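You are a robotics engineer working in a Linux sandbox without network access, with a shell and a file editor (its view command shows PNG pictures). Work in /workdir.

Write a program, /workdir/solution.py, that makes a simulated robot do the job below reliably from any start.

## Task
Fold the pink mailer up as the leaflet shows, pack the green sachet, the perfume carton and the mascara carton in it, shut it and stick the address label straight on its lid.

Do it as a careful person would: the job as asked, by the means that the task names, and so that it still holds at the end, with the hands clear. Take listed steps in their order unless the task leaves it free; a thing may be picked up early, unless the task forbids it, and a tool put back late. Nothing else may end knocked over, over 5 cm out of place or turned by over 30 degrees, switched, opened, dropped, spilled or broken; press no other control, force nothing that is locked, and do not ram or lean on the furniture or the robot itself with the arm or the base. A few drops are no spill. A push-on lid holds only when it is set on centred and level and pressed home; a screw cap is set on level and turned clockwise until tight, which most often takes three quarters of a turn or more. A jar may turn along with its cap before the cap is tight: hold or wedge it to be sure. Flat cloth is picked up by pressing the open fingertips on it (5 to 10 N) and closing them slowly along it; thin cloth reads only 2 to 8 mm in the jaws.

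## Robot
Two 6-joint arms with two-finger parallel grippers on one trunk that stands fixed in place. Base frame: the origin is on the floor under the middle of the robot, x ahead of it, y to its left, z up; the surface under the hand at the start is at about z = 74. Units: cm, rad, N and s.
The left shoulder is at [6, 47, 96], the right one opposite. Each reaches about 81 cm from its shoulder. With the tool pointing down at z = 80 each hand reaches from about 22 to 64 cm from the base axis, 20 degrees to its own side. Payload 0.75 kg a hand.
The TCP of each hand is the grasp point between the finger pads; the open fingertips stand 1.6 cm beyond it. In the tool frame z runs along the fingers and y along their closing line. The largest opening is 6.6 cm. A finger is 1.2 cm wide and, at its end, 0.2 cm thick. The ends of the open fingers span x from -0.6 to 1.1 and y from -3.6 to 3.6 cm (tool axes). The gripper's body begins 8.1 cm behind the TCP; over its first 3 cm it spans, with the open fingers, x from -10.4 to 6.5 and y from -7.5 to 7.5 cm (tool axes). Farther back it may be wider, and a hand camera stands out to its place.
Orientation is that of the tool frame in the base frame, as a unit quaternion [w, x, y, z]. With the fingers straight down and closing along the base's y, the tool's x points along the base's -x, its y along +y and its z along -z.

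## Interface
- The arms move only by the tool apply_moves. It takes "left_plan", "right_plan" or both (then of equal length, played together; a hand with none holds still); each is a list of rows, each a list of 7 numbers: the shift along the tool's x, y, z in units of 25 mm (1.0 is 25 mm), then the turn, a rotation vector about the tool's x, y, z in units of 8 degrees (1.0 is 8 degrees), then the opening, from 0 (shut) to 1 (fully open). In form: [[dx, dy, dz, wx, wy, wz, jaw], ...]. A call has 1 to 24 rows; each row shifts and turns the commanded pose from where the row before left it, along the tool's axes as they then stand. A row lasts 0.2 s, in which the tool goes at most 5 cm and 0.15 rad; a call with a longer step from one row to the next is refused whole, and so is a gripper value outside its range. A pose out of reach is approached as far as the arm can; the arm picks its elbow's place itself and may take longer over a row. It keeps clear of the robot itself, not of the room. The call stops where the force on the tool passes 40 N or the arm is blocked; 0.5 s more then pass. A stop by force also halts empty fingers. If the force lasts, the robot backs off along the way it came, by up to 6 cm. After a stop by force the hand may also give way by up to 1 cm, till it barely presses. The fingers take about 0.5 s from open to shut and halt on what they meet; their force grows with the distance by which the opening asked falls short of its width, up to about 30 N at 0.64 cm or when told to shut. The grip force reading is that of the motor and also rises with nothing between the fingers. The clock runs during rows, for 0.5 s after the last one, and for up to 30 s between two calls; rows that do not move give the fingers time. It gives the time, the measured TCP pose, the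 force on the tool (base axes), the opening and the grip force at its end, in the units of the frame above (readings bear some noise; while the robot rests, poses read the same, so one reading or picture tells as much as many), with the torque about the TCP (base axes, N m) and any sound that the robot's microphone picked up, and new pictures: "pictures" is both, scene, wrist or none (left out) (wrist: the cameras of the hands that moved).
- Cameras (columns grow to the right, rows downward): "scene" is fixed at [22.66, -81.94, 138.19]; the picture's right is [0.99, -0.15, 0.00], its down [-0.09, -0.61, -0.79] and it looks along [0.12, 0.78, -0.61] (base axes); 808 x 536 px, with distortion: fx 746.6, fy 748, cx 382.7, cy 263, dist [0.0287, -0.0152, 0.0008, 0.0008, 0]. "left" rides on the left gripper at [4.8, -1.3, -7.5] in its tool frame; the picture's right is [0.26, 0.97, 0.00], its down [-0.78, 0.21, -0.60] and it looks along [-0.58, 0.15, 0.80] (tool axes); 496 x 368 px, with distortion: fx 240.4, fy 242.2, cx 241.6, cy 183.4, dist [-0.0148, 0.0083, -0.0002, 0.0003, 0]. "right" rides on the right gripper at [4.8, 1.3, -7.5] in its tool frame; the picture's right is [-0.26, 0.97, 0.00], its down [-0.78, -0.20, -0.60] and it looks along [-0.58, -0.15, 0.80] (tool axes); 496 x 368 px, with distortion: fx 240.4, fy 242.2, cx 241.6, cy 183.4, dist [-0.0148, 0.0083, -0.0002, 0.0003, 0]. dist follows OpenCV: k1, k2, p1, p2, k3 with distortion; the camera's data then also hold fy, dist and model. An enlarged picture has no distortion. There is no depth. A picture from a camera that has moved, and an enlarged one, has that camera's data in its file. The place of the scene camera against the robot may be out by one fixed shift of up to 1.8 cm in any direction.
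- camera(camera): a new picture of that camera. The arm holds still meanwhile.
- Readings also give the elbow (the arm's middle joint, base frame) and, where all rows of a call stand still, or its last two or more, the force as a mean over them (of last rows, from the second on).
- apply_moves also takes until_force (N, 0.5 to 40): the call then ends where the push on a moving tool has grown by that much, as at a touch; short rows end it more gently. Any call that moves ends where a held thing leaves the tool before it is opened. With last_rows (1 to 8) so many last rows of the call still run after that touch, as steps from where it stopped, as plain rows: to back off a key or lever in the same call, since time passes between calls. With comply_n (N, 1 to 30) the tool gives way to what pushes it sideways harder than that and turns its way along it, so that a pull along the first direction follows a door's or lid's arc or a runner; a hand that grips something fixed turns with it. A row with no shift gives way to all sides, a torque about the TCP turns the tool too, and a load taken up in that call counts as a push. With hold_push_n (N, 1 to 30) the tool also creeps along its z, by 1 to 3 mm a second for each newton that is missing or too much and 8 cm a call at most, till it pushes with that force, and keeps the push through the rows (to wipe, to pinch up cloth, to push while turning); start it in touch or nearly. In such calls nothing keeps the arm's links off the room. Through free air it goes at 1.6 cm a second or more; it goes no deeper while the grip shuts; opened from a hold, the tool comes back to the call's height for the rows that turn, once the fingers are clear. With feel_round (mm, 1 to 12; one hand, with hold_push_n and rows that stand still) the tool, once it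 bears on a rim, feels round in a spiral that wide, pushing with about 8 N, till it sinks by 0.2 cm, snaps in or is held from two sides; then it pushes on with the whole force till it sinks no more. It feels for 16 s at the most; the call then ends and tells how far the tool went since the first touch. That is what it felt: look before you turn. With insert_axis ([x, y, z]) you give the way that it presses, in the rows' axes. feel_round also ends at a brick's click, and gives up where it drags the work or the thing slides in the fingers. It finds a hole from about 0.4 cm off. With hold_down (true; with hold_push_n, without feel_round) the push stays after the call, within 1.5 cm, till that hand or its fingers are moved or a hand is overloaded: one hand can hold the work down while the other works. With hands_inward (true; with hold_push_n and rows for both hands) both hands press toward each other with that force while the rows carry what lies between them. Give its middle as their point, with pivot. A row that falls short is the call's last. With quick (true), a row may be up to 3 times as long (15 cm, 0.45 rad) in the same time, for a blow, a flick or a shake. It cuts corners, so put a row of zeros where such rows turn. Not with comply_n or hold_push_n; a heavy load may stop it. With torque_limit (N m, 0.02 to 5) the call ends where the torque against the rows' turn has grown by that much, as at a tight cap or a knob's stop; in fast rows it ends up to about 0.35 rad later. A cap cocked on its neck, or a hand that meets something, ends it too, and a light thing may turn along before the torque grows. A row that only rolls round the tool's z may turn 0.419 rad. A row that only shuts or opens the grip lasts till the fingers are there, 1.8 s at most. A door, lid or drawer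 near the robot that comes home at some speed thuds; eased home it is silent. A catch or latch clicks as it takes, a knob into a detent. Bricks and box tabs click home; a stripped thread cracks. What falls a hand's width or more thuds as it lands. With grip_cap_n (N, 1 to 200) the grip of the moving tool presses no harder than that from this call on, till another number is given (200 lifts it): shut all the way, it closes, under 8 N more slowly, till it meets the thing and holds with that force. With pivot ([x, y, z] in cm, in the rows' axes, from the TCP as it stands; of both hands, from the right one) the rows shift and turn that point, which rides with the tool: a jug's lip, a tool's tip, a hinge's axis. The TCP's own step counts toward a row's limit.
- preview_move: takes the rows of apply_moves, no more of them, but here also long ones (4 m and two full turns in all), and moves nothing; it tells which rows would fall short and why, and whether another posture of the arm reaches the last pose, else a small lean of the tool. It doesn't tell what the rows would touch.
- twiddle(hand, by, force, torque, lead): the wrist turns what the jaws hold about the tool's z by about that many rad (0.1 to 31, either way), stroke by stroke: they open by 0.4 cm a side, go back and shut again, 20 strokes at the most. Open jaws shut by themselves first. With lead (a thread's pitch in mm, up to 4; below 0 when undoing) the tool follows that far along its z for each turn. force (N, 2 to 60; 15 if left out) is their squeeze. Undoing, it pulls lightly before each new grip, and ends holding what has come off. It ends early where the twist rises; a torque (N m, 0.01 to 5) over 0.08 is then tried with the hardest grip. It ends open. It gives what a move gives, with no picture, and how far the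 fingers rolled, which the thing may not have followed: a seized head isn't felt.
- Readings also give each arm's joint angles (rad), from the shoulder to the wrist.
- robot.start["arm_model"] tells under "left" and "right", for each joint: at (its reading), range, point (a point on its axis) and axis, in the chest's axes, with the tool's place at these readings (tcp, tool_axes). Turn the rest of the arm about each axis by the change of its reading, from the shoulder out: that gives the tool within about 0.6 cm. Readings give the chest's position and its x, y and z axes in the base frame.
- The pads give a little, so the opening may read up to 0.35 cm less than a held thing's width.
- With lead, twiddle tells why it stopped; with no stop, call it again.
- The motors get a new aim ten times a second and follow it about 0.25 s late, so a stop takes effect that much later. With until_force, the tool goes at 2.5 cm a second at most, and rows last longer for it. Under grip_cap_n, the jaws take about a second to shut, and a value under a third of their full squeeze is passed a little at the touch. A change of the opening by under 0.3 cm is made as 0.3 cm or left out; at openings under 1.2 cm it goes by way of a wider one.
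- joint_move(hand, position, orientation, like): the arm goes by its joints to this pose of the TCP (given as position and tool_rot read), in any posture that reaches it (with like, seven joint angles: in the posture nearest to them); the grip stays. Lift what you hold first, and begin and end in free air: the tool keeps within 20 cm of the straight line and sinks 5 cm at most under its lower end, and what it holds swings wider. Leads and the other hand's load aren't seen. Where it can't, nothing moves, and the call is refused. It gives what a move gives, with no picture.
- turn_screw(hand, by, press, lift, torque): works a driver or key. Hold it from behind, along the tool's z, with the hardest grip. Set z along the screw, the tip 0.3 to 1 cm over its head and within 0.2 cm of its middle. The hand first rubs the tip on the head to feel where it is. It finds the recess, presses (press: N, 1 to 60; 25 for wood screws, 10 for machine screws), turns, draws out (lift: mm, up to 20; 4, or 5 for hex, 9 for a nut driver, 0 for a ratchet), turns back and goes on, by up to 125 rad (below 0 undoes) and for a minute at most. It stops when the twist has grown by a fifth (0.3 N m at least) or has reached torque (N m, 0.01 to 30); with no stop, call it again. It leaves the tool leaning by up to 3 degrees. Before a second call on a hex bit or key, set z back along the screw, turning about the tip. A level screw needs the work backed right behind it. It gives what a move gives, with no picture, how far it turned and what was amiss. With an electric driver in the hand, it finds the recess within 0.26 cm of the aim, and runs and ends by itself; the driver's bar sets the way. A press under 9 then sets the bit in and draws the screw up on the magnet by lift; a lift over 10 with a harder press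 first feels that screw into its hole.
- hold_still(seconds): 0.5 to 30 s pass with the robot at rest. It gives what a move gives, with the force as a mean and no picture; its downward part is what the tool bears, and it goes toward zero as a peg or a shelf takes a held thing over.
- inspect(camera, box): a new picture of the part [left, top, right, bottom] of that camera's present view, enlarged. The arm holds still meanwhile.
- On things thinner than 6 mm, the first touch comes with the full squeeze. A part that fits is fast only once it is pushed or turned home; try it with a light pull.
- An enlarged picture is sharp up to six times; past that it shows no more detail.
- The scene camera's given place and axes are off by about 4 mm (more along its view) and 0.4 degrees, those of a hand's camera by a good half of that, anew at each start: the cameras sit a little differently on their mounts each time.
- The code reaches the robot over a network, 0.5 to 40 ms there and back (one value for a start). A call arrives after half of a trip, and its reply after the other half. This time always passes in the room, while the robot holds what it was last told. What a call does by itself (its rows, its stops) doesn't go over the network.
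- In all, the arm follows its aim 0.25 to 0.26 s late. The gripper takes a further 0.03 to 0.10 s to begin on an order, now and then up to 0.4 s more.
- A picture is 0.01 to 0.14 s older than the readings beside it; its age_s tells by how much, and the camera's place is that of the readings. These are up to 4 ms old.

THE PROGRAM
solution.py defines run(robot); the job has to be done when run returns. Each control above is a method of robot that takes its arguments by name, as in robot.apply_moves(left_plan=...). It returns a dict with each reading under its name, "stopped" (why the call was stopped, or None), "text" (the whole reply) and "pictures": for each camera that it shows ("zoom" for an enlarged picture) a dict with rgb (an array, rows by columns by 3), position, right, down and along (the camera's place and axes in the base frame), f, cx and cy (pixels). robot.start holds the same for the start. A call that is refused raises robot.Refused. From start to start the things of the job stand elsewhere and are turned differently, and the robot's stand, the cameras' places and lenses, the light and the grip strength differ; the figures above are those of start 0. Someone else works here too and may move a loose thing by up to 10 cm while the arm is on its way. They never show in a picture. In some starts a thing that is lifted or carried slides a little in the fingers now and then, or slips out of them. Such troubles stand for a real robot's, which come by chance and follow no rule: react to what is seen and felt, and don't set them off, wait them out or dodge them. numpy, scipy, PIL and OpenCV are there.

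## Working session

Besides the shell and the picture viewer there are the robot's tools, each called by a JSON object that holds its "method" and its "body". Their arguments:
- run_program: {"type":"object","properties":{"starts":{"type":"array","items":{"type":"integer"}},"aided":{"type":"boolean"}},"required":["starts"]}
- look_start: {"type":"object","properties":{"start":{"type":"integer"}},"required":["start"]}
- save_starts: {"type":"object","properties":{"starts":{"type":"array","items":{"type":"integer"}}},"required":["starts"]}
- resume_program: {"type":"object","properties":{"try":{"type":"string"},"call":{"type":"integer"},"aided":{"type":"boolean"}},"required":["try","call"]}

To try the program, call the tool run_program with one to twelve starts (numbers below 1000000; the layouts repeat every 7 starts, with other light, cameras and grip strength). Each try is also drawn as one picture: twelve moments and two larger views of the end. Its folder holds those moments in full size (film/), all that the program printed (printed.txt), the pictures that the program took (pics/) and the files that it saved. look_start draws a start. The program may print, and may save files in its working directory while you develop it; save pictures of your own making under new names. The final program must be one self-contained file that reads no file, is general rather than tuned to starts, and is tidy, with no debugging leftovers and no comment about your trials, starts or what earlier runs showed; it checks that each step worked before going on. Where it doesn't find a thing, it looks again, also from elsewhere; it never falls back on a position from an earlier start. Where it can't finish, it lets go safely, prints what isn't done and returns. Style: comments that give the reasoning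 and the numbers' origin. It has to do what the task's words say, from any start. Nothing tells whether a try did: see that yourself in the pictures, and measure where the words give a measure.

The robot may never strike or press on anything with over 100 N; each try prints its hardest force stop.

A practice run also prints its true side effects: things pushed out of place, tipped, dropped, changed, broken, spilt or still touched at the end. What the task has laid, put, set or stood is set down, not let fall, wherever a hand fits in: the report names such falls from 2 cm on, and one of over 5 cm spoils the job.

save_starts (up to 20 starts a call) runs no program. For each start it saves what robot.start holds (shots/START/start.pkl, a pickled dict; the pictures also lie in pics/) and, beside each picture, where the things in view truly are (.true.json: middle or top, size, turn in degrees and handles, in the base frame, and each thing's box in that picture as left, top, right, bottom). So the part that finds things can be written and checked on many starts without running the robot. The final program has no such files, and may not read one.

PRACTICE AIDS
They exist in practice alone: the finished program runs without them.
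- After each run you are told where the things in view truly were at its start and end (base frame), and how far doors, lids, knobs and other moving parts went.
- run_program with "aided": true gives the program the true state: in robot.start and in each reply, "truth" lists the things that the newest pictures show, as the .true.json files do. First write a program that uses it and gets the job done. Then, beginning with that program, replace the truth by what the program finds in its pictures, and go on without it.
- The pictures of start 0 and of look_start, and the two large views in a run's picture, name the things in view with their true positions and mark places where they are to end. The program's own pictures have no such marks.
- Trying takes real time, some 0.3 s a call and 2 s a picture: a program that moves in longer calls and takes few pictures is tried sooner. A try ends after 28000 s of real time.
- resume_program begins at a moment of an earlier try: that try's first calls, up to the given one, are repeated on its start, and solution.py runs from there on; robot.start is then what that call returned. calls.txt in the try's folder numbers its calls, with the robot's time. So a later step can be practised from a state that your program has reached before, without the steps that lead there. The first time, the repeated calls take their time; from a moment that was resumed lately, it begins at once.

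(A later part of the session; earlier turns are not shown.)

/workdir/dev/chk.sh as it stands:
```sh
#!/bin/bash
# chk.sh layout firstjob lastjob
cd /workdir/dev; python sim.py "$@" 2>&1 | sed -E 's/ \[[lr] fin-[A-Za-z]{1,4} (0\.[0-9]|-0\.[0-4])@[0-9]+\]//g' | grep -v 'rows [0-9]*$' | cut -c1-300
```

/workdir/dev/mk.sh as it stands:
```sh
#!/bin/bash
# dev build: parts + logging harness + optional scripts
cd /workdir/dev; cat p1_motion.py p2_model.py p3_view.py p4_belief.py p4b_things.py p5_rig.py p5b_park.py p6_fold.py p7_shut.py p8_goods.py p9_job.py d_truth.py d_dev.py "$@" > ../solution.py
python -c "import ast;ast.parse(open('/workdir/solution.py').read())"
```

```bash
cd /workdir/dev && cat d_dev.py d_truth.py; cat sim.py | head -80
```

```text
SHORT={n:(n[0].upper() if n[0] in 'lr' and ' ' in n else '')+{'front':'F','back':'B','lid':'Lid','flap':'Flap','outer':'o','top':'t','inner':'i','front ear':'fe','back ear':'be','wing':'w','floor':''}[n.split(' ',1)[1] if ' ' in n else n] for n in NAMES}
def fmt(v): return ' '.join(f'{a:.1f}' for a in v)
def angles(st,seen=NAMES,old=None): return ' '.join(f'{SHORT[n]}{"=" if n in seen else "?"}{deg(st[5+i]):.0f}' for i,n in enumerate(NAMES) if i and (abs(deg(st[5+i]))>1.5 if old is None else abs(deg(st[5+i]-old[5+i]))>1))
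import sys,builtins
LOG=None
def log(*a):
    global LOG
    if LOG is None: LOG=open('log.txt','a')
    builtins.print(*a,file=LOG,flush=True)
def print(*a):
    builtins.print(*a); log('>>',*a)
def caller():
    f=sys._getframe(2); out=[]
    while f and len(out)<2:
        if f.f_code.co_name not in('play','look','glance','call','<lambda>'): out.append(f.f_code.co_name)
        f=f.f_back
    return '<'.join(out)
Plain=Rig
class Dev(Plain):
    """logs the estimate beside the truth; resumable"""
    shown=None; job=0
    def __init__(s,robot):
        s.n=0; s.hist=[]; s.true=np.zeros(22); s.things={}
        super().__init__(robot)
        if robot.start['clock']>0:
            best=None
            for f in sorted(glob.glob('/workdir/runs/*/hist3.pkl'))[-100:]:
                for e in pickle.load(open(f,'rb')):
                    d=abs(e[0]-robot.start['clock'])*.02+np.abs(np.array(e[1])-robot.start['left_position']).sum()+np.abs(np.array(e[2])-robot.start['right_position']).sum()
                    if best is None or d<=best[0]: best=(d,e)
            d=pickle.loads(best[1][3]); print('resume',round(best[0],2),best[1][4])
            s.belief.__dict__.update(d.pop('belief')); s.way={h:Way(*w) for h,w in d.pop('way').items()}; s.__dict__.update(d)
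        s.upd()
    def upd(s):
        if 'truth' in s.last:
            s.true=truth_state(s.last['truth'],s.true)
    def mark(s,name):
        d={k:v for k,v in s.__dict__.items() if k not in('robot','last','belief','way','hist','rows')}
        d.update(belief=dict(s.belief.__dict__),way={h:tuple(w) for h,w in s.way.items()},job=s.job)
        s.hist.append((s.last['clock'],s.last['left_position'],s.last['right_position'],pickle.dumps(d),name)); pickle.dump(s.hist,open('hist3.pkl','wb'))
        log('== mark',name,'call',s.n,'t',s.last['clock'])
    def call(s,name,**k):
        r=super().call(name,**k); s.n+=1; s.upd()
        if r.get('pictures'):
            pickle.dump({**{k:v for k,v in s.last.items() if k!='arm_model'},'x':s.belief.x.copy(),'belief':dict(s.belief.__dict__),'white':s.white,'true':s.true.copy(),'where':caller()},open(f'pic{s.n:03d}.pkl','wb'))
        extra=[l for l in r['text'].split('\n') if any(w in l for w in('short','stopped','sound','click','heard'))]
        if extra: log('  !!',extra)
        if name=='apply_moves':
            o,B=s.frame(); line=f"{s.n} {s.last['clock']:.0f} {caller()}"
            for h in HANDS:
                if np.abs(np.array(k[h+'_plan'])[:,:6]).sum()>1e-6 or abs(k[h+'_plan'][-1][6]-s.jaw[h])>.01: line+=f" {h[0]} {fmt((s.pose(h)[0]-o)@B*vec(1,SIDE[h],1))} F {' '.join('%.0f'%f for f in s.last[h+'_wrist_force']@B*vec(1,SIDE[h],1))} w{s.last[h+'_grip_width']:.1f}/{s.last[h+'_gripper_force']:.0f};"
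            if 'truth' in s.last:
                m=[t for t in s.last['truth'] if t['name']=='pink mailer']
                seen=[TN.get(t['name'][12:]) for t in s.last['truth']]; old=s.shown
                s.shown=s.true.copy() if old is None else np.where(abs(deg(s.true-old))>1,s.true,old)
                line+=' '+angles(s.true,seen,old)+' | '+fmt(s.true[:3]*vec(1,1,57.3))+' '.join(f" z{t['centre'][2]} t{t['tilt']}" for t in m if t['tilt'] or t['centre'][2]>74.2)
                for t in s.last['truth']:
                    if not t['name'].startswith('pink mailer') and 'centre' in t:
                        now=np.r_[t['centre'],(t.get('yaw') or 0)/10,(t.get('tilt') or 0)/10]; was=s.things.get(t['name'])
                        if was is not None and abs(now-was).max()>.3: line+=f" <{t['name'][:7]} {fmt((now[:3]-(*s.true[:2],74))@rz(s.true[2]))} y{t.get('yaw')} t{t.get('tilt')}>"
                        if was is None or abs(now-was).max()>.3: s.things[t['name']]=now
            log(line)
        return r
    def look(s,**k):
        t=time.process_time(); super().look(**k); x=s.belief.x
        if 'truth' in s.last:
            seen=[TN.get(t['name'][12:]) for t in s.last['truth']]
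            log(f'   LOOK {time.process_time()-t:.1f}s pose err',fmt((x[:3]-s.true[:3])*vec(1,1,57.3)),'|',' '.join(f'{SHORT[n]} {deg(x[5+i]):.0f}/{deg(s.true[5+i]):.0f}{"" if n in seen else "?"}' for i,n in enumerate(NAMES) if i and abs(deg(x[5+i]-s.true[5+i]))>3),'| unseen',[SHORT[NAMES[p]] for p in s.belief.worked])
        else: log('   LOOK',fmt(x[:3]*vec(1,1,57.3)),angles(x),'| unseen',[SHORT[NAMES[p]] for p in s.belief.worked])
_withdraw=withdraw
def withdraw(rig,blocked=False):
    _withdraw(rig,blocked); rig.mark(f'job{rig.job}')
STOP_AFTER=99
def run(robot):
    import traceback
    rig=Dev(robot)
    for number,(name,step) in enumerate(JOB):
        if number<rig.job: continue
        if number>STOP_AFTER: return
        rig.job=number
        try: step(rig)
        except (Unfinished,Blocked) as trouble:
            print('gave up on',trouble,'at',rig.n); return
        except Exception:
            print(traceback.format_exc()); return
        rig.job=number+1; rig.mark('done '+name); print('done:',name,rig.n,round(rig.last['clock']))

import pickle,glob,os,time
np.set_printoptions(precision=2, suppress=True, linewidth=170)
TN={'front wall':'front','back wall':'back','lid':'lid','tuck flap':'flap'}
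for h in HANDS: TN.update({h+' outer wall':h+' outer',h+' wall top':h+' top',h+' inner wall':h+' inner',h+' front ear':h+' front ear',h+' back ear':h+' back ear',h+' lid wing':h+' wing'})
def truth_state(T,st=None):
    st=np.zeros(22) if st is None else st.copy()
    D={t['name']:t for t in T}
    for n,t in D.items():
        if n[12:] in TN: st[5+INDEX[TN[n[12:]]]]=rad(t['now'])
        elif 'now' in t: print('unknown',n)
    if 'pink mailer' in D:
        m=D['pink mailer']; st[:4]=*m['centre'][:2],rad(m['yaw']+90),0
        A=[np.zeros(2)];B=[m['centre'][:2]]
        R,t=placed(np.r_[0,0,0,0,0,0,st[6:]])
        for n,x in D.items():
            if n[12:] in TN:
                i=INDEX[TN[n[12:]]]
                if 'ear' in n or 'wing' in n: continue
                A.append((R[i]@HINGE[i]+t[i])[:2]);B.append(x['pivot'][:2])
        if len(A)>4 and m['tilt']<1:
            A=np.array(A)@[1,1j];B=np.array(B)@[1,1j]
            y=np.angle(((B-B.mean())*np.conj(A-A.mean())).sum()); c=B.mean()-np.exp(1j*y)*A.mean(); st[:3]=c.real,c.imag,y
    return st
"""offline check: python dev/sim.py script.py [layout] ; prints reach, singularity and clearances of every play()"""
import sys,json,glob
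for f in ('p1_motion','p2_model','p3_view','p4_belief','p4b_things','p5_rig','p5b_park','p6_fold','p7_shut','p8_goods','p9_job','d_truth'): exec(compile(open(f'/workdir/dev/{f}.py').read(),f,'exec'))
def boxes(jaw):
    B={'rail':((-3.6,-7.5,-10.3),(2.5,7.5,-7.5)),'cube':((2.5,-2.4,-9.2),(6.2,2.4,-6.8)),'brkt':((-11.5,-2.5,-14),(-6.5,2.5,-9.5)),'arm':((-6.5,-1.5,-15),(-3,1.5,-12)),'motor':((-3.3,-3.3,-22),(3.3,3.3,-10))}
    for s in(1,-1):
        for z0,z1,hx,y in((-1.5,-.3,1.15,1.25),(-2.8,-1.5,1.5,1.75),(-4,-2.8,1.9,2.15),(-7.5,-4,2.5,2.5)):
            a,b=sorted((s*(3.3*jaw+.2),s*(3.3*jaw+y))); B[f'fin{s}{z0}']=((.2-hx,a,z0),(.2+hx,b,z1))
    return B
def cloud(lo,hi,d=1.0): return np.array(list(product(*[np.linspace(a,b,max(2,int((b-a)/d)+1)) for a,b in zip(lo,hi)])))
def sdf(P,lo,hi):
    q=np.abs(P-(vec(*lo)+hi)/2)-(vec(*hi)-lo)/2; return (norm(np.maximum(q,0),axis=1)+np.minimum(q.max(1),0)).min()
GRID=[]
for o,(n,off) in zip(OUTLINE,SIDES):
    g=cloud(o.min(0),o.max(0),.6); g=g[(g@n.T>=off-.02).all(1)]; GRID.append(np.r_[np.unique(g,axis=0),o])
OBS={'stand':cloud((10,-50,80),(17.5,50,83.3),2),'block':cloud((26,-40,76.4),(54,-26.5,76.4),2),'cartons':cloud((29,-39,78.1),(44,-28,78.1),1.5),'sachet':cloud((45,-37,76),(51,-29,82.4),1.5),'feeder':cloud((31,32,74),(54,46,81.5),2),'leaflet':cloud((66,-20,74),(66,20,74),2)}
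SHORT={n:(n[0].upper() if n[0] in 'lr' and ' ' in n else '')+{'front':'F','back':'B','lid':'Lid','flap':'Flap','outer':'o','top':'t','inner':'i','front ear':'fe','back ear':'be','wing':'w','floor':''}[n.split(' ',1)[1] if ' ' in n else n] for n in NAMES}
class Fake:
    class Refused(Exception): pass
    def __init__(s): s.start=pickle.load(open(f'/workdir/shots/{LAY}/start.pkl','rb'))
LIM=float(os.environ.get("LIM",.8)); LAY=int(sys.argv[1]); FIRST=int(sys.argv[2]) if len(sys.argv)>2 else 0; LAST=int(sys.argv[3]) if len(sys.argv)>3 else 99
TRUTH={t['name']:t for f in glob.glob(f'/workdir/shots/{LAY}/pics/*.true.json') for t in (lambda d:d if isinstance(d,list) else d['things'])(json.load(open(f)))}
class Sim(Rig):
    fake=0
    def __init__(s,robot):
        s.track={h:[] for h in HANDS}; s.t=0; s.way={}; super().__init__(robot)
        m=TRUTH['pink mailer']; s.belief.x[:3]=*m['centre'][:2],rad(m['yaw']+90)
    def pose(s,h): return (s.way[h].tip,s.way[h].R) if h in s.way else super().pose(h)
    def width(s,h): return s.fake
    def add_row(s,h,tip,R,jaw,push):
        super().add_row(h,tip,R,jaw,push); s.track[h]+=[(tip,R,jaw,s.q[h],s.rows[h][-1][:2])]*(len(s.rows[h])-len(s.track[h]))
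    def pause(s,n):
        super().pause(n)
        for h in HANDS: w=s.way[h]; s.track[h]+=[(w.tip,w.R,w.jaw,s.q[h],s.rows[h][-1][:2] if s.rows[h] else 0)]*(len(s.rows[h])-len(s.track[h]))
    def call(s,name,**k): s.t+=k.get('seconds',0); return {'stopped':None,'text':''}
    def look(s,**k): s.play(); s.t+=1; s.belief.worked={}
    def glance(s,**k): s.play(); s.t+=1; return {'left':None,'right':None,'scene':None}
    def play(s,*a,**k):
        s.pause(0)
        n=len(s.rows['left']); s.t+=n*.2+.5*np.ceil(n/24); R,t=placed(s.belief.x[BOX]); before=getattr(s,'shape',s.belief.x[BOX].copy()); s.shape=s.belief.x[BOX].copy()
        out={}
        def note(key,d,i):
            if d<out.get(key,(9,))[0]: out[key]=(d,i)
        for i in sorted(set(list(range(0,n,2))+[n-1])) if n and not s.quiet else []:
            for h in HANDS:
                tip,A,jaw,q,C=s.track[h][i]; p=tip-A@TIP; Bx=boxes(jaw); loc=lambda P:(P-p)@A
                note(h[0]+' q5',abs(q[4])*3,i); note(h[0]+' q2',(1.2-q[1])*30,i); note(h[0]+' reach',60-norm(p-HAND*A[:,2]-SHOULDER[h])-1,i); note(h[0]+' q46',(3.03-max(abs(q[3]),abs(q[5])))*6,i)
                if i: note(h[0]+' qdot',3-10*abs(q-s.track[h][i-1][3]).max()+1,i)
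                o=HANDS[h=='left']; t2,A2,j2,_,C2=s.track[o][i]; other=np.concatenate([cloud(*b,2) for b in boxes(j2).values()])@A2.T+t2-A2@TIP
                oc=((other-t2+A2@TIP)@A2@C2[1].T+C2[0]-C[0])@C[1]
                for nm,(lo,hi) in Bx.items():
                    nm=nm[:3] if nm[:3]=='fin' else nm
                    note(f'{h[0]} {nm}-table',(cloud(lo,hi,99)@A.T+p)[:,2].min()-74+(.6 if nm=='fin' else 0),i)
                    if h=='left': note(f'l {nm}-other',sdf(loc(other),lo,hi),i); note(f'l {nm}-cmd',sdf(oc,lo,hi)-.5,i)
                    for on,P in OBS.items(): note(f'{h[0]} {nm}-{on}',sdf(loc(P),lo,hi),i)
                    if i==n-1 or s.whole:
                        for j in range(17):
                            if abs(R[j,2,2])<.999 or t[j,2]>75: note(f'{h[0]} {nm}-{SHORT[NAMES[j]]}',sdf(loc(GRID[j]@R[j].T+t[j]),lo,hi)-.15,i)
        fr=sys._getframe(1); fr=fr.f_back if fr.f_code.co_name in('look','glance') else fr
        if any(d<LIM for d,i in out.values()): print(f'{fr.f_code.co_name}:{fr.f_lineno}<{fr.f_back.f_code.co_name} rows {n}',' '.join(f'[{k} {d:.1f}@{i}]' for k,(d,i) in out.items() if d<LIM))
        if n: s.command={h:s.rows[h][-1][:2] for h in HANDS}
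        s.jaw={h:s.way[h].jaw for h in HANDS}
        s.rows={h:[] for h in HANDS}; s.track={h:[] for h in HANDS}
    whole=True
def calibrate(rig):
    for place, lean in CALIBRATION_POSES:
        rig.plan({hand: [rig.at(hand, place, lean, 1, frame=(rig.frame()[0], np.eye(3)))] for hand in HANDS}); rig.play()
def check_pinch(*a): pass
def holds_label(rig): return True
def locate_good(views,good,shapes=None):
    t=TRUTH[good.name]; size,level=good.shapes[0]; RIG.fake=size[0]
    return Sight(vec(*t['centre'][:2],74+level+size[2]),rad((t['yaw']+45)%90-45),size)
def locate_label(*a):
    t=TRUTH['address label']; return vec(*t['centre'][:2],rad(t['yaw']+90))
def is_packed(rig,good):
    for place,lean in eval(re.search(r'for place, lean in (.*):\n        rig.plan\(\{"right": \[rig.at\("right", \(-3',open('/workdir/dev/p8_goods.py').read())[1]):
        rig.plan({"right": [rig.at("right", (-3, 16, 15), lean, 1), rig.at("right", place, lean, 1)]}); rig.play()
    return True
_stick=stick_label; STUCK=[]
def stick_label(rig): _stick(rig); STUCK.append(1)
```

```bash
cd /workdir/dev && ./mk.sh && ./chk.sh 2 0 9 | tail -30
```

```text
p:87<lock_side rows 4 [l brkt-Lid 0.6@2] [l brkt-Lw 0.7@0]
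p:87<lock_side rows 5 [l rail-F 0.2@4] [l cube-F 0.7@4] [l brkt-Lid 0.5@4] [l brkt-Lw 0.6@4] [l fin-Lo -0.8@2] [l fin-Lt -0.8@2] [l fin-Li -0.6@0]
p:87<lock_side rows 9 [l rail-F 0.2@0] [l brkt-Lid 0.5@2] [l brkt-Flap 0.8@4] [l brkt-Lw 0.6@2]
== 4 lock the left side wall t 443
pick_up:37<pack rows 4 [r fin-sachet 0.5@3]
pick_up:52<pack rows 6 [r fin-sachet 0.5@0]
lay_sachet:78<pack rows 14 [r cube-Lid 0.4@8] [r cube-Flap 0.3@8]
lay_sachet:83<pack rows 17 [r cube-Lid 0.3@14]
is_packed:77<pack_good rows 21 [r rail-Flap 0.8@12] [r cube-Lid 0.3@0] [r cube-Flap 0.4@4]
== 5 pack the green sachet t 482
pick_up:37<pack rows 4 [r fin-cartons 0.4@3] [r fin-sachet 0.6@3]
pick_up:52<pack rows 6 [r fin-cartons 0.4@0]
== 6 pack the perfume carton t 517
pick_up:37<pack rows 4 [r fin-cartons 0.5@3]
pick_up:52<pack rows 6 [r fin-cartons 0.4@2]
lay_flat:96<pack rows 13 [r cube-Lid 0.7@10]
lay_flat:100<pack rows 8 [r cube-Lid 0.7@2]
== 7 pack the mascara carton t 554
squeeze_wing:46<crease_top rows 7 [r brkt-sachet 0.6@6]
squeeze_wing:50<crease_top rows 14 [r brkt-sachet 0.6@0]
crease_flap:26<crease_top rows 18 [l fin-Flap -0.5@16] [l rail-F 0.2@17] [l rail-Lt 0.6@17] [l rail-Li 0.6@17]
crease_flap:32<crease_top rows 44 [l fin-Flap -0.7@4]
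crease_lid:66<crease_top rows 10 [l fin-Lid -0.5@6] [l fin-Lw -0.5@8] [r fin-Lid -0.5@6] [r fin-Rw -0.5@8]
crease_lid:74<crease_top rows 4 [l rail-F 0.8@0] [l rail-Lo 0.4@0] [l rail-Lt 0.6@0] [l cube-Flap -0.4@0] [l fin-Lid -0.7@2] [l fin-Lw -0.7@2] [r fin-Lid -0.5@2] [r fin-Rw -0.5@2]
== 8 shut the mailer t 641
take_label:186<stick_label rows 27 [l fin-feeder -1.0@26]
take_label:189<stick_label rows 8 [l fin-feeder -0.7@0]
take_label:194<stick_label rows 13 [l fin-feeder 0.6@0]
the label lies at u, v = 0.0, 0.0 cm on the lid, turned by 0 degrees
== 9 stick the label on t 690
```

{"method": "run_program", "body": {"starts": [134,135,136,137,138,139,140], "aided": true}}

```text
start 134: the program ran to its end; ended at 743 s after 267 calls; force stops 2, the hardest at 40 N; side effects: none; picture: runs/069_start134/film.png
truly, at the start (base frame, cm): pink mailer middle [35.0, -4.4, 74.1], turned -60.0 degrees; green sachet middle [48.2, -32.6, 78.4], turned -91.0 degrees; pink mailer inside top [35.4, -4.2, 74.3], turned -60.0 degrees; perfume carton middle [40.7, -32.4, 77.2], turned -89.0 degrees; mascara carton middle [33.2, -32.3, 77.2], turned -83.0 degrees; address label middle [39.2, 38.8, 81.5], turned -110.0 degrees; sample block middle [40.2, -32.4, 75.2], turned -91.0 degrees; pink mailer right inner wall middle [44.7, -21.3, 74.1], turned to 0.0 degrees (shut 90.0, open 0.0); pink mailer right wall top middle [43.0, -18.3, 74.1], turned to 0.0 degrees (shut 90.0, open 0.0); pink mailer right outer wall middle [41.3, -15.3, 74.1], turned to -0.0 degrees (shut 90.0, open 0.0); pink mailer right front ear middle [33.2, -18.7, 74.1], turned to -0.0 degrees (shut 90.0, open 0.0); pink mailer right back ear middle [48.3, -10.1, 74.1], turned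 to 0.0 degrees (shut 90.0, open 0.0); pink mailer left outer wall middle [28.8, 6.4, 74.1], turned to -0.0 degrees (shut 90.0, open 0.0); pink mailer left wall top middle [27.1, 9.5, 74.1], turned to 0.0 degrees (shut 90.0, open 0.0); pink mailer left front ear middle [21.8, 1.3, 74.1], turned to -0.0 degrees (shut 90.0, open 0.0); pink mailer left inner wall middle [25.4, 12.4, 74.1], turned to 0.0 degrees (shut 90.0, open 0.0)
truly, at the end (base frame, cm): address label middle [36.4, 1.8, 80.4], turned -105.0 degrees; pink mailer left wall top middle [38.7, 12.1, 80.5], turned to 80.5 degrees (shut 90.0, open 0.0); pink mailer right wall top middle [33.7, -5.2, 80.5], turned to 81.3 degrees (shut 90.0, open 0.0); label feeder middle [43.0, 37.4, 77.7], turned -110.0 degrees; pink mailer left outer wall middle [38.8, 12.4, 77.3], turned to 89.6 degrees (shut 90.0, open 0.0); pink mailer left inner wall middle [38.6, 11.7, 77.5], turned to 98.7 degrees (shut 90.0, open 0.0); pink mailer left lid wing middle [38.5, 10.8, 78.0], turned to 102.8 degrees (shut 90.0, open 0.0); pink mailer right outer wall middle [33.6, -5.5, 77.3], turned to 89.6 degrees (shut 90.0, open 0.0); pink mailer right inner wall middle [33.8, -4.9, 77.5], turned to 98.0 degrees (shut 90.0, open 0.0); pink mailer right lid wing middle [34.2, -4.0, 78.0], turned to 103.0 degrees (shut 90.0, open 0.0); sample block middle [40.0, -32.4, 75.2], turned -91.0 degrees; pink mailer lid middle [36.3, 3.4, 80.2], turned to 91.5 degrees (shut 90.0, open 0.0); pink mailer front wall middle [30.7, 5.0, 77.3], turned to 89.4 degrees (shut 90.0, open 0.0); pink mailer back wall middle [41.6, 1.9, 77.3], turned to 90.9 degrees (shut 90.0, open 0.0)
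truly, parts that move: pink mailer right inner wall turns from 90 (shut) to 0 (open) degrees: 0 at the start, -0.1 to 111.6 on the way, 98 at the end; pink mailer right wall top turns from 90 (shut) to 0 (open) degrees: 0 at the start, -0.5 to 86.2 on the way, 81.3 at the end; pink mailer right outer wall turns from 90 (shut) to 0 (open) degrees: -0 at the start, -0.1 to 90.6 on the way, 89.6 at the end; pink mailer right front ear turns from 90 (shut) to 0 (open) degrees: -0 at the start, -27.9 to 157.8 on the way, 89.5 at the end; pink mailer right back ear turns from 90 (shut) to 0 (open) degrees: 0 at the start, -11.7 to 154.8 on the way, 89.5 at the end; pink mailer left outer wall turns from 90 (shut) to 0 (open) degrees: -0 at the start, -0.1 to 90.4 on the way, 89.6 at the end; pink mailer left wall top turns from 90 (shut) to 0 (open) degrees: 0 at the start, -1.3 to 88.6 on the way, 80.5 at the end; pink mailer left front ear turns from 90 (shut) to 0 (open) degrees: -0 at the start, -11.9 to 163.4 on the way, 89.5 at the end
done: find the blank 6 17
prying the front panel again: stopped in row 6 (right hand): the force on the tool passed its limit at 40 N (the readings are from after the stop); the commanded pose is now the measured one
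prying the front panel again: stopped in row 4 (right hand): the force on the tool passed its limit at 40 N (the readings are from after the stop); the commanded pose is now the measured one
done: raise the front and back walls 64 190
done: fold the ears in 105 294
done: lock the right side wall 137 390
done: lock the left side wall 172 505
done: pack the green sachet 183 537
done: pack the perfume carton 194 565
done: pack the mascara carton 206 595
done: shut the mailer 249 692
the label lies at u, v = 0.6, -1.5 cm on the lid, turned by 0 degrees
done: stick the label on 267 743

start 135: the program ran to its end; ended at 276 s after 99 calls; force stops 1, the hardest at 40 N; side effects: none; picture: runs/069_start135/film.png
truly, at the start (base frame, cm): pink mailer middle [37.0, -1.5, 74.1], turned -85.0 degrees; green sachet middle [46.6, -34.2, 78.4], turned -90.0 degrees; pink mailer inside top [37.4, -1.5, 74.3], turned -85.0 degrees; perfume carton middle [39.1, -34.2, 77.2], turned -87.0 degrees; mascara carton middle [31.6, -34.2, 77.2], turned -81.0 degrees; address label middle [38.8, 37.5, 81.5], turned -105.0 degrees; pink mailer left outer wall middle [35.8, 10.9, 74.1], turned to -0.0 degrees (shut 90.0, open 0.0); pink mailer front wall middle [28.2, -2.3, 74.1], turned to 0.0 degrees (shut 90.0, open 0.0); pink mailer left front ear middle [27.3, 9.2, 74.1], turned to -0.0 degrees (shut 90.0, open 0.0); pink mailer back wall middle [45.7, -0.7, 74.1], turned to -0.0 degrees (shut 90.0, open 0.0); pink mailer left wall top middle [35.5, 14.4, 74.1], turned to 0.0 degrees (shut 90.0, open 0.0); pink mailer left back ear middle [44.6, 10.7, 74.1], turned to 0.0 degrees (shut 90.0, open 0.0); pink mailer left inner wall middle [35.2, 17.8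, 74.1], turned to 0.0 degrees (shut 90.0, open 0.0); pink mailer right outer wall middle [38.1, -14.0, 74.1], turned to -0.0 degrees (shut 90.0, open 0.0); pink mailer right inner wall middle [38.7, -20.9, 74.1], turned to 0.0 degrees (shut 90.0, open 0.0); sample block middle [38.6, -34.2, 75.2], turned -90.0 degrees
truly, at the end (base frame, cm): pink mailer middle [38.1, 0.5, 74.2], turned -92.0 degrees; green sachet middle [46.6, -34.2, 78.4], turned -90.0 degrees; pink mailer inside top [38.5, 0.5, 74.3], turned -92.0 degrees; perfume carton middle [39.1, -34.2, 77.2], turned -87.0 degrees; mascara carton middle [31.6, -34.2, 77.2], turned -81.0 degrees; address label middle [38.8, 37.5, 81.5], turned -105.0 degrees; pink mailer left inner wall middle [38.8, 19.9, 74.2], turned to -0.0 degrees (shut 90.0, open 0.0); pink mailer right inner wall middle [37.4, -18.9, 74.2], turned to -0.1 degrees (shut 90.0, open 0.0); pink mailer left wall top middle [38.7, 16.5, 74.2], turned to 0.6 degrees (shut 90.0, open 0.0); pink mailer right wall top middle [37.5, -15.5, 74.2], turned to 0.6 degrees (shut 90.0, open 0.0); pink mailer left front ear middle [33.9, 9.5, 77.9], turned to 92.4 degrees (shut 90.0, open 0.0); pink mailer right front ear middle [30.6, -10.7, 76.8], turned to -7.6 degrees (shut 90.0, open 0.0); label feeder middle [42.7, 36.4, 77.7], turned -105.0 degrees; pink mailer left outer wall middle [38.5, 13.0, 74.2], turned to 0.0 degrees (shut 90.0, open 0.0); pink mailer right outer wall middle [37.6, -12.0, 74.2], turned to 0.0 degrees (shut 90.0, open 0.0); sample block middle [38.6, -34.2, 75.2], turned -90.0 degrees
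truly, parts that move: pink mailer left outer wall turns from 90 (shut) to 0 (open) degrees: -0 at the start, -0 to 0.6 on the way, 0 at the end; pink mailer front wall turns from 90 (shut) to 0 (open) degrees: 0 at the start, 0 to 144.6 on the way, 67.4 at the end; pink mailer left front ear turns from 90 (shut) to 0 (open) degrees: -0 at the start, -22.2 to 167.6 on the way, 92.4 at the end; pink mailer back wall turns from 90 (shut) to 0 (open) degrees: -0 at the start, -0.1 to 148.5 on the way, 34.5 at the end; pink mailer left wall top turns from 90 (shut) to 0 (open) degrees: 0 at the start, 0 to 0.7 on the way, 0.6 at the end; pink mailer left back ear turns from 90 (shut) to 0 (open) degrees: 0 at the start, -28.2 to 0.5 on the way, -3.3 at the end; pink mailer left inner wall turns from 90 (shut) to 0 (open) degrees: 0 at the start, 0 to 0 on the way, -0 at the end; pink mailer right outer wall turns from 90 (shut) to 0 (open) degrees: -0 at the start, -0 to 0.5 on the way, 0 at the end
done: find the blank 6 16
prying the front panel again: stopped in row 6 (right hand): the force on the tool passed its limit at 40 N (the readings are from after the stop); the commanded pose is now the measured one
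done: raise the front and back walls 62 177
gave up on the left ears at 99

start 136: the program ran to its end; ended at 712 s after 254 calls; force stops 0; side effects: none; picture: runs/069_start136/film.png
truly, at the start (base frame, cm): pink mailer middle [35.9, -0.2, 74.1], turned -84.0 degrees; green sachet middle [50.6, -35.1, 78.4], turned -103.0 degrees; pink mailer inside top [36.3, -0.2, 74.3], turned -84.0 degrees; perfume carton middle [43.3, -33.5, 77.2], turned -100.0 degrees; mascara carton middle [36.0, -31.8, 77.2], turned -94.0 degrees; address label middle [39.7, 38.1, 81.5], turned -116.0 degrees; sample block middle [42.8, -33.3, 75.2], turned -103.0 degrees; pink mailer left front ear middle [26.1, 10.4, 74.1], turned to -0.0 degrees (shut 90.0, open 0.0); pink mailer front wall middle [27.2, -1.1, 74.1], turned to 0.0 degrees (shut 90.0, open 0.0); pink mailer left outer wall middle [34.7, 12.2, 74.1], turned to -0.0 degrees (shut 90.0, open 0.0); pink mailer right inner wall middle [37.8, -19.5, 74.1], turned to 0.0 degrees (shut 90.0, open 0.0); pink mailer left wall top middle [34.3, 15.7, 74.1], turned to 0.0 degrees (shut 90.0, open 0.0); pink mailer left inner wall middle [34.0, 19.1, 74.1], turned to 0.0 degrees (shut 90.0, open 0.0); pink mailer right wall top middle [37.5, -16.1, 74.1], turned to 0.0 degrees (shut 90.0, open 0.0); pink mailer left back ear middle [43.4, 12.1, 74.1], turned to 0.0 degrees (shut 90.0, open 0.0); pink mailer back wall middle [44.7, 0.7, 74.1], turned to -0.0 degrees (shut 90.0, open 0.0)
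truly, at the end (base frame, cm): address label middle [36.1, 2.1, 80.4], turned -105.0 degrees; pink mailer left wall top middle [38.9, 12.1, 80.5], turned to 81.9 degrees (shut 90.0, open 0.0); label feeder middle [43.4, 36.3, 77.7], turned -116.0 degrees; pink mailer right wall top middle [34.3, -5.3, 80.5], turned to 84.5 degrees (shut 90.0, open 0.0); pink mailer left outer wall middle [39.0, 12.4, 77.3], turned to 89.6 degrees (shut 90.0, open 0.0); pink mailer left inner wall middle [38.8, 11.7, 77.4], turned to 97.4 degrees (shut 90.0, open 0.0); pink mailer right outer wall middle [34.2, -5.7, 77.3], turned to 89.6 degrees (shut 90.0, open 0.0); pink mailer left lid wing middle [38.6, 10.8, 78.0], turned to 102.8 degrees (shut 90.0, open 0.0); pink mailer right inner wall middle [34.4, -5.0, 77.4], turned to 94.8 degrees (shut 90.0, open 0.0); pink mailer right lid wing middle [34.7, -4.1, 78.0], turned to 103.1 degrees (shut 90.0, open 0.0); pink mailer lid middle [36.6, 3.4, 80.2], turned to 91.5 degrees (shut 90.0, open 0.0); sample block middle [42.7, -33.3, 75.2], turned -103.0 degrees; pink mailer front wall middle [31.1, 4.8, 77.3], turned to 89.4 degrees (shut 90.0, open 0.0); pink mailer tuck flap middle [31.4, 4.7, 77.2], turned to 88.1 degrees (shut 90.0, open 0.0); pink mailer back wall middle [42.0, 1.9, 77.3], turned to 90.9 degrees (shut 90.0, open 0.0)
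truly, parts that move: pink mailer left front ear turns from 90 (shut) to 0 (open) degrees: -0 at the start, -8.6 to 157.9 on the way, 89.5 at the end; pink mailer front wall turns from 90 (shut) to 0 (open) degrees: 0 at the start, 0 to 144.7 on the way, 89.4 at the end; pink mailer left outer wall turns from 90 (shut) to 0 (open) degrees: -0 at the start, -0 to 90.4 on the way, 89.6 at the end; pink mailer right inner wall turns from 90 (shut) to 0 (open) degrees: 0 at the start, -0.1 to 109.6 on the way, 94.8 at the end; pink mailer left wall top turns from 90 (shut) to 0 (open) degrees: 0 at the start, -1.4 to 98.7 on the way, 81.9 at the end; pink mailer left inner wall turns from 90 (shut) to 0 (open) degrees: 0 at the start, -0.2 to 111.9 on the way, 97.4 at the end; pink mailer right wall top turns from 90 (shut) to 0 (open) degrees: 0 at the start, 0 to 100.1 on the way, 84.5 at the end; pink mailer left back ear turns from 90 (shut) to 0 (open) degrees: 0 at the start, -27.5 to 156.7 on the way, 89.5 at the end
done: find the blank 6 16
done: raise the front and back walls 49 160
done: fold the ears in 92 272
done: lock the right side wall 124 366
done: lock the left side wall 159 480
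done: pack the green sachet 170 512
done: pack the perfume carton 181 539
done: pack the mascara carton 192 568
done: shut the mailer 236 663
the label lies at u, v = -0.2, -1.3 cm on the lid, turned by -0 degrees
done: stick the label on 254 712

start 137: the program ran to its end; ended at 721 s after 259 calls; force stops 0; side effects: none; picture: runs/069_start137/film.png
truly, at the start (base frame, cm): pink mailer middle [35.2, 2.4, 74.1], turned -67.0 degrees; green sachet middle [48.5, -32.4, 78.4], turned -75.0 degrees; pink mailer inside top [35.6, 2.5, 74.3], turned -67.0 degrees; perfume carton middle [41.2, -34.3, 77.2], turned -73.0 degrees; mascara carton middle [33.9, -36.2, 77.2], turned -67.0 degrees; address label middle [34.3, 39.5, 81.5], turned -99.0 degrees; sample block middle [40.7, -34.5, 75.2], turned -75.0 degrees; pink mailer right inner wall middle [42.9, -15.5, 74.1], turned to 0.0 degrees (shut 90.0, open 0.0); pink mailer right wall top middle [41.6, -12.3, 74.1], turned to 0.0 degrees (shut 90.0, open 0.0); pink mailer right front ear middle [31.9, -11.6, 74.1], turned to -0.0 degrees (shut 90.0, open 0.0); pink mailer right outer wall middle [40.2, -9.1, 74.1], turned to -0.0 degrees (shut 90.0, open 0.0); pink mailer right back ear middle [47.8, -4.7, 74.1], turned to 0.0 degrees (shut 90.0, open 0.0); pink mailer front wall middle [27.2, -1.1, 74.1], turned to 0.0 degrees (shut 90.0, open 0.0); pink mailer left front ear middle [22.7, 9.5, 74.1], turned to -0.0 degrees (shut 90.0, open 0.0); pink mailer left outer wall middle [30.3, 13.8, 74.1], turned to -0.0 degrees (shut 90.0, open 0.0); pink mailer left wall top middle [28.9, 17.0, 74.1], turned to 0.0 degrees (shut 90.0, open 0.0)
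truly, at the end (base frame, cm): address label middle [37.5, 1.3, 80.4], turned -104.0 degrees; pink mailer left wall top middle [39.3, 11.6, 80.5], turned to 83.5 degrees (shut 90.0, open 0.0); pink mailer right wall top middle [34.5, -5.8, 80.5], turned to 81.1 degrees (shut 90.0, open 0.0); pink mailer left outer wall middle [39.4, 11.9, 77.3], turned to 89.6 degrees (shut 90.0, open 0.0); label feeder middle [38.3, 38.8, 77.7], turned -99.0 degrees; pink mailer left inner wall middle [39.2, 11.3, 77.4], turned to 95.8 degrees (shut 90.0, open 0.0); pink mailer left lid wing middle [39.1, 10.3, 78.0], turned to 102.7 degrees (shut 90.0, open 0.0); pink mailer right outer wall middle [34.4, -6.1, 77.3], turned to 89.6 degrees (shut 90.0, open 0.0); pink mailer right inner wall middle [34.6, -5.4, 77.5], turned to 98.2 degrees (shut 90.0, open 0.0); pink mailer right lid wing middle [35.0, -4.5, 78.0], turned to 103.1 degrees (shut 90.0, open 0.0); pink mailer lid middle [37.0, 2.9, 80.2], turned to 91.5 degrees (shut 90.0, open 0.0); sample block middle [40.6, -34.5, 75.2], turned -76.0 degrees; pink mailer front wall middle [31.5, 4.4, 77.3], turned to 89.4 degrees (shut 90.0, open 0.0); pink mailer back wall middle [42.3, 1.4, 77.3], turned to 90.9 degrees (shut 90.0, open 0.0)
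truly, parts that move: pink mailer right inner wall turns from 90 (shut) to 0 (open) degrees: 0 at the start, 0 to 111.1 on the way, 98.2 at the end; pink mailer right wall top turns from 90 (shut) to 0 (open) degrees: 0 at the start, 0 to 87.7 on the way, 81.1 at the end; pink mailer right front ear turns from 90 (shut) to 0 (open) degrees: -0 at the start, -25.2 to 159.7 on the way, 89.5 at the end; pink mailer right outer wall turns from 90 (shut) to 0 (open) degrees: -0 at the start, -0.1 to 90.6 on the way, 89.6 at the end; pink mailer right back ear turns from 90 (shut) to 0 (open) degrees: 0 at the start, -10.2 to 157.8 on the way, 89.5 at the end; pink mailer front wall turns from 90 (shut) to 0 (open) degrees: 0 at the start, 0 to 145.6 on the way, 89.4 at the end; pink mailer left front ear turns from 90 (shut) to 0 (open) degrees: -0 at the start, -25.2 to 159.9 on the way, 89.5 at the end; pink mailer left outer wall turns from 90 (shut) to 0 (open) degrees: -0 at the start, -0 to 90.4 on the way, 89.6 at the end
done: find the blank 6 17
done: raise the front and back walls 57 181
done: fold the ears in 98 283
done: lock the right side wall 130 378
done: lock the left side wall 165 492
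done: pack the green sachet 176 523
done: pack the perfume carton 187 549
done: pack the mascara carton 198 577
done: shut the mailer 241 671
the label lies at u, v = 0.8, -1.6 cm on the lid, turned by 2 degrees
done: stick the label on 259 721

start 138: the program ran to its end; ended at 735 s after 261 calls; force stops 1, the hardest at 40 N; side effects: none; picture: runs/069_start138/film.png
truly, at the start (base frame, cm): pink mailer middle [36.6, 3.9, 74.1], turned -123.0 degrees; green sachet middle [45.9, -33.3, 78.4], turned -95.0 degrees; pink mailer inside top [36.9, 3.7, 74.3], turned -123.0 degrees; perfume carton middle [38.5, -32.7, 77.2], turned -92.0 degrees; mascara carton middle [31.0, -32.0, 77.2], turned -86.0 degrees; address label middle [43.8, 37.4, 81.5], turned -104.0 degrees; pink mailer front wall middle [29.2, 8.6, 74.1], turned to 0.0 degrees (shut 90.0, open 0.0); pink mailer left front ear middle [35.5, 18.2, 74.1], turned to -0.0 degrees (shut 90.0, open 0.0); pink mailer right inner wall middle [26.1, -12.5, 74.1], turned to 0.0 degrees (shut 90.0, open 0.0); pink mailer right wall top middle [28.0, -9.6, 74.1], turned to 0.0 degrees (shut 90.0, open 0.0); pink mailer left outer wall middle [43.3, 14.4, 74.1], turned to -0.0 degrees (shut 90.0, open 0.0); pink mailer right back ear middle [37.7, -10.5, 74.1], turned to 0.0 degrees (shut 90.0, open 0.0); pink mailer right outer wall middle [29.9, -6.7, 74.1], turned to -0.0 degrees (shut 90.0, open 0.0); pink mailer left wall top middle [45.2, 17.4, 74.1], turned to 0.0 degrees (shut 90.0, open 0.0); pink mailer right lid wing middle [45.7, -14.4, 74.1], turned to 0.0 degrees (shut 90.0, open 0.0); pink mailer back wall middle [44.0, -0.9, 74.1], turned to -0.0 degrees (shut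 90.0, open 0.0)
truly, at the end (base frame, cm): address label middle [35.2, 1.7, 80.4], turned -105.0 degrees; pink mailer left wall top middle [37.7, 12.0, 80.5], turned to 83.8 degrees (shut 90.0, open 0.0); pink mailer right wall top middle [32.6, -5.3, 80.5], turned to 81.3 degrees (shut 90.0, open 0.0); pink mailer left outer wall middle [37.8, 12.3, 77.3], turned to 89.6 degrees (shut 90.0, open 0.0); label feeder middle [47.8, 36.3, 77.7], turned -104.0 degrees; pink mailer left inner wall middle [37.6, 11.6, 77.4], turned to 95.5 degrees (shut 90.0, open 0.0); pink mailer left lid wing middle [37.4, 10.7, 78.0], turned to 102.8 degrees (shut 90.0, open 0.0); pink mailer right outer wall middle [32.5, -5.6, 77.3], turned to 89.6 degrees (shut 90.0, open 0.0); pink mailer right inner wall middle [32.7, -4.9, 77.5], turned to 98.0 degrees (shut 90.0, open 0.0); pink mailer right lid wing middle [33.1, -4.0, 78.0], turned to 103.1 degrees (shut 90.0, open 0.0); sample block middle [37.8, -32.6, 75.2], turned -95.0 degrees; pink mailer lid middle [35.2, 3.3, 80.2], turned to 91.5 degrees (shut 90.0, open 0.0); pink mailer front wall middle [29.7, 4.9, 77.3], turned to 89.4 degrees (shut 90.0, open 0.0); pink mailer back wall middle [40.5, 1.8, 77.3], turned to 90.9 degrees (shut 90.0, open 0.0)
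truly, parts that move: pink mailer front wall turns from 90 (shut) to 0 (open) degrees: 0 at the start, 0 to 145.3 on the way, 89.4 at the end; pink mailer left front ear turns from 90 (shut) to 0 (open) degrees: -0 at the start, -24.3 to 156.7 on the way, 89.5 at the end; pink mailer right inner wall turns from 90 (shut) to 0 (open) degrees: 0 at the start, -0.1 to 107.6 on the way, 98 at the end; pink mailer right wall top turns from 90 (shut) to 0 (open) degrees: 0 at the start, -1.2 to 94.1 on the way, 81.3 at the end; pink mailer left outer wall turns from 90 (shut) to 0 (open) degrees: -0 at the start, -0 to 90.5 on the way, 89.6 at the end; pink mailer right back ear turns from 90 (shut) to 0 (open) degrees: 0 at the start, -10.5 to 156.3 on the way, 89.5 at the end; pink mailer right outer wall turns from 90 (shut) to 0 (open) degrees: -0 at the start, -0 to 90.7 on the way, 89.6 at the end; pink mailer left wall top turns from 90 (shut) to 0 (open) degrees: 0 at the start, 0 to 94.1 on the way, 83.8 at the end
done: find the blank 6 16
prying the front panel again: stopped in row 4 (right hand): the force on the tool passed its limit at 40 N (the readings are from after the stop); the commanded pose is now the measured one
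done: raise the front and back walls 58 179
done: fold the ears in 101 292
done: lock the right side wall 132 386
done: lock the left side wall 167 503
done: pack the green sachet 178 534
done: pack the perfume carton 189 561
done: pack the mascara carton 200 589
done: shut the mailer 243 685
the label lies at u, v = 0.4, -1.5 cm on the lid, turned by 1 degrees
done: stick the label on 261 735

start 139: the program ran to its end; ended at 709 s after 250 calls; force stops 0; side effects: none; picture: runs/069_start139/film.png
truly, at the start (base frame, cm): pink mailer middle [35.6, 2.9, 74.1], turned -103.0 degrees; green sachet middle [46.9, -32.9, 78.4], turned -79.0 degrees; pink mailer inside top [36.0, 2.8, 74.3], turned -103.0 degrees; perfume carton middle [39.6, -34.4, 77.2], turned -76.0 degrees; mascara carton middle [32.2, -35.8, 77.2], turned -70.0 degrees; address label middle [35.5, 40.6, 81.5], turned -120.0 degrees; pink mailer left front ear middle [29.7, 16.0, 74.1], turned to -0.0 degrees (shut 90.0, open 0.0); pink mailer left outer wall middle [38.3, 15.0, 74.1], turned to -0.0 degrees (shut 90.0, open 0.0); pink mailer front wall middle [27.0, 4.8, 74.1], turned to 0.0 degrees (shut 90.0, open 0.0); pink mailer left wall top middle [39.1, 18.4, 74.1], turned to 0.0 degrees (shut 90.0, open 0.0); pink mailer left inner wall middle [39.9, 21.8, 74.1], turned to 0.0 degrees (shut 90.0, open 0.0); pink mailer left back ear middle [46.6, 12.1, 74.1], turned to 0.0 degrees (shut 90.0, open 0.0); pink mailer back wall middle [44.2, 0.9, 74.1], turned to -0.0 degrees (shut 90.0, open 0.0); pink mailer right inner wall middle [31.2, -16.1, 74.1], turned to 0.0 degrees (shut 90.0, open 0.0); sample block middle [39.1, -34.5, 75.2], turned -79.0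 degrees; pink mailer right wall top middle [32.0, -12.7, 74.1], turned to 0.0 degrees (shut 90.0, open 0.0)
truly, at the end (base frame, cm): address label middle [35.9, 2.5, 80.4], turned -105.0 degrees; pink mailer left wall top middle [39.1, 12.7, 80.5], turned to 82.7 degrees (shut 90.0, open 0.0); pink mailer right wall top middle [33.9, -4.6, 80.5], turned to 80.1 degrees (shut 90.0, open 0.0); label feeder middle [39.0, 38.6, 77.7], turned -120.0 degrees; pink mailer left outer wall middle [39.2, 13.0, 77.3], turned to 89.6 degrees (shut 90.0, open 0.0); pink mailer left inner wall middle [39.0, 12.3, 77.4], turned to 96.6 degrees (shut 90.0, open 0.0); pink mailer left lid wing middle [38.9, 11.4, 78.0], turned to 102.5 degrees (shut 90.0, open 0.0); pink mailer right outer wall middle [33.8, -4.9, 77.3], turned to 89.6 degrees (shut 90.0, open 0.0); pink mailer right inner wall middle [34.0, -4.2, 77.5], turned to 99.1 degrees (shut 90.0, open 0.0); pink mailer right lid wing middle [34.4, -3.3, 78.0], turned to 103.1 degrees (shut 90.0, open 0.0); pink mailer lid middle [36.6, 4.0, 80.2], turned to 91.5 degrees (shut 90.0, open 0.0); sample block middle [39.0, -34.5, 75.2], turned -79.0 degrees; pink mailer front wall middle [31.1, 5.7, 77.3], turned to 89.4 degrees (shut 90.0, open 0.0); pink mailer tuck flap middle [31.4, 5.6, 77.2], turned to 88.1 degrees (shut 90.0, open 0.0); pink mailer back wall middle [41.9, 2.4, 77.3], turned to 90.9 degrees (shut 90.0, open 0.0)
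truly, parts that move: pink mailer left front ear turns from 90 (shut) to 0 (open) degrees: -0 at the start, -27.9 to 159.1 on the way, 89.5 at the end; pink mailer left outer wall turns from 90 (shut) to 0 (open) degrees: -0 at the start, -0.1 to 90.4 on the way, 89.6 at the end; pink mailer front wall turns from 90 (shut) to 0 (open) degrees: 0 at the start, 0 to 146.7 on the way, 89.4 at the end; pink mailer left wall top turns from 90 (shut) to 0 (open) degrees: 0 at the start, 0 to 97 on the way, 82.7 at the end; pink mailer left inner wall turns from 90 (shut) to 0 (open) degrees: 0 at the start, -0.1 to 109.2 on the way, 96.6 at the end; pink mailer left back ear turns from 90 (shut) to 0 (open) degrees: 0 at the start, -27.8 to 151.2 on the way, 89.5 at the end; pink mailer back wall turns from 90 (shut) to 0 (open) degrees: -0 at the start, -0.1 to 131.6 on the way, 90.9 at the end; pink mailer right inner wall turns from 90 (shut) to 0 (open) degrees: 0 at the start, 0 to 109.2 on the way, 99.1 at the end
done: find the blank 6 16
done: raise the front and back walls 49 160
done: fold the ears in 89 264
done: lock the right side wall 120 359
done: lock the left side wall 156 475
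done: pack the green sachet 167 506
done: pack the perfume carton 178 533
done: pack the mascara carton 189 562
done: shut the mailer 232 658
the label lies at u, v = -0.2, -1.7 cm on the lid, turned by 3 degrees
done: stick the label on 250 709

start 140: the program ran to its end; ended at 720 s after 256 calls; force stops 1, the hardest at 40 N; side effects: none; picture: runs/069_start140/film.png
truly, at the start (base frame, cm): pink mailer middle [34.6, -5.7, 74.1], turned -59.0 degrees; green sachet middle [45.7, -35.1, 78.4], turned -89.0 degrees; pink mailer inside top [35.0, -5.5, 74.3], turned -59.0 degrees; perfume carton middle [38.2, -35.3, 77.2], turned -86.0 degrees; mascara carton middle [30.7, -35.4, 77.2], turned -80.0 degrees; address label middle [35.7, 37.3, 81.5], turned -73.0 degrees; sample block middle [37.7, -35.3, 75.2], turned -89.0 degrees; pink mailer left back ear middle [36.2, 8.7, 74.1], turned to 0.0 degrees (shut 90.0, open 0.0); pink mailer left outer wall middle [28.2, 5.1, 74.1], turned to -0.0 degrees (shut 90.0, open 0.0); pink mailer back wall middle [42.2, -1.1, 74.1], turned to -0.0 degrees (shut 90.0, open 0.0); pink mailer left wall top middle [26.4, 8.1, 74.1], turned to 0.0 degrees (shut 90.0, open 0.0); pink mailer left inner wall middle [24.7, 11.0, 74.1], turned to 0.0 degrees (shut 90.0, open 0.0); pink mailer left lid wing middle [44.2, 12.3, 74.1], turned to 0.0 degrees (shut 90.0, open 0.0); pink mailer right front ear middle [33.1, -20.0, 74.1], turned to -0.0 degrees (shut 90.0, open 0.0); pink mailer left front ear middle [21.3, -0.2, 74.1], turned to -0.0 degrees (shut 90.0, open 0.0); pink mailer lid middle [49.6, 3.3, 74.1], turned to -0.0 degrees (shut 90.0, open 0.0)
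truly, at the end (base frame, cm): address label middle [36.4, 2.2, 80.4], turned -105.0 degrees; pink mailer left wall top middle [38.3, 12.3, 80.5], turned to 82.3 degrees (shut 90.0, open 0.0); pink mailer right wall top middle [33.3, -5.1, 80.5], turned to 80.9 degrees (shut 90.0, open 0.0); label feeder middle [39.5, 38.6, 77.7], turned -73.0 degrees; pink mailer left outer wall middle [38.4, 12.6, 77.3], turned to 89.6 degrees (shut 90.0, open 0.0); pink mailer left inner wall middle [38.2, 11.9, 77.4], turned to 96.9 degrees (shut 90.0, open 0.0); pink mailer left lid wing middle [38.1, 11.0, 78.0], turned to 102.8 degrees (shut 90.0, open 0.0); pink mailer right outer wall middle [33.2, -5.4, 77.3], turned to 89.6 degrees (shut 90.0, open 0.0); pink mailer right inner wall middle [33.4, -4.7, 77.5], turned to 98.4 degrees (shut 90.0, open 0.0); pink mailer right lid wing middle [33.8, -3.8, 78.0], turned to 103.1 degrees (shut 90.0, open 0.0); pink mailer lid middle [35.9, 3.6, 80.2], turned to 91.5 degrees (shut 90.0, open 0.0); sample block middle [37.5, -35.3, 75.2], turned -89.0 degrees; pink mailer front wall middle [30.4, 5.2, 77.3], turned to 89.4 degrees (shut 90.0, open 0.0); pink mailer back wall middle [41.2, 2.1, 77.3], turned to 90.9 degrees (shut 90.0, open 0.0); mailer leaflet middle [78.8, 6.8, 87.3], turned -80.0 degrees
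truly, parts that move: pink mailer left back ear turns from 90 (shut) to 0 (open) degrees: 0 at the start, -26.6 to 153.1 on the way, 89.5 at the end; pink mailer left outer wall turns from 90 (shut) to 0 (open) degrees: -0 at the start, -0.1 to 90.4 on the way, 89.6 at the end; pink mailer back wall turns from 90 (shut) to 0 (open) degrees: -0 at the start, -0.1 to 129.9 on the way, 90.9 at the end; pink mailer left wall top turns from 90 (shut) to 0 (open) degrees: 0 at the start, -1.5 to 94.5 on the way, 82.3 at the end; pink mailer left inner wall turns from 90 (shut) to 0 (open) degrees: 0 at the start, -0.2 to 102.6 on the way, 96.9 at the end; pink mailer left lid wing turns from 90 (shut) to 0 (open) degrees: 0 at the start, -2.3 to 172 on the way, 102.8 at the end; pink mailer right front ear turns from 90 (shut) to 0 (open) degrees: -0 at the start, -24.1 to 157 on the way, 89.5 at the end; pink mailer left front ear turns from 90 (shut) to 0 (open) degrees: -0 at the start, -24.1 to 160.1 on the way, 89.5 at the end
done: find the blank 6 17
trouble with creasing the front wall: stopped in row 2 (right hand): the force on the tool passed its limit at 40 N (the readings are from after the stop); the commanded pose is now the measured one
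done: raise the front and back walls 54 174
done: fold the ears in 95 276
done: lock the right side wall 127 373
done: lock the left side wall 161 486
done: pack the green sachet 172 517
done: pack the perfume carton 183 544
done: pack the mascara carton 194 573
done: shut the mailer 238 670
the label lies at u, v = 0.8, -1.2 cm on the lid, turned by 2 degrees
done: stick the label on 256 720
```

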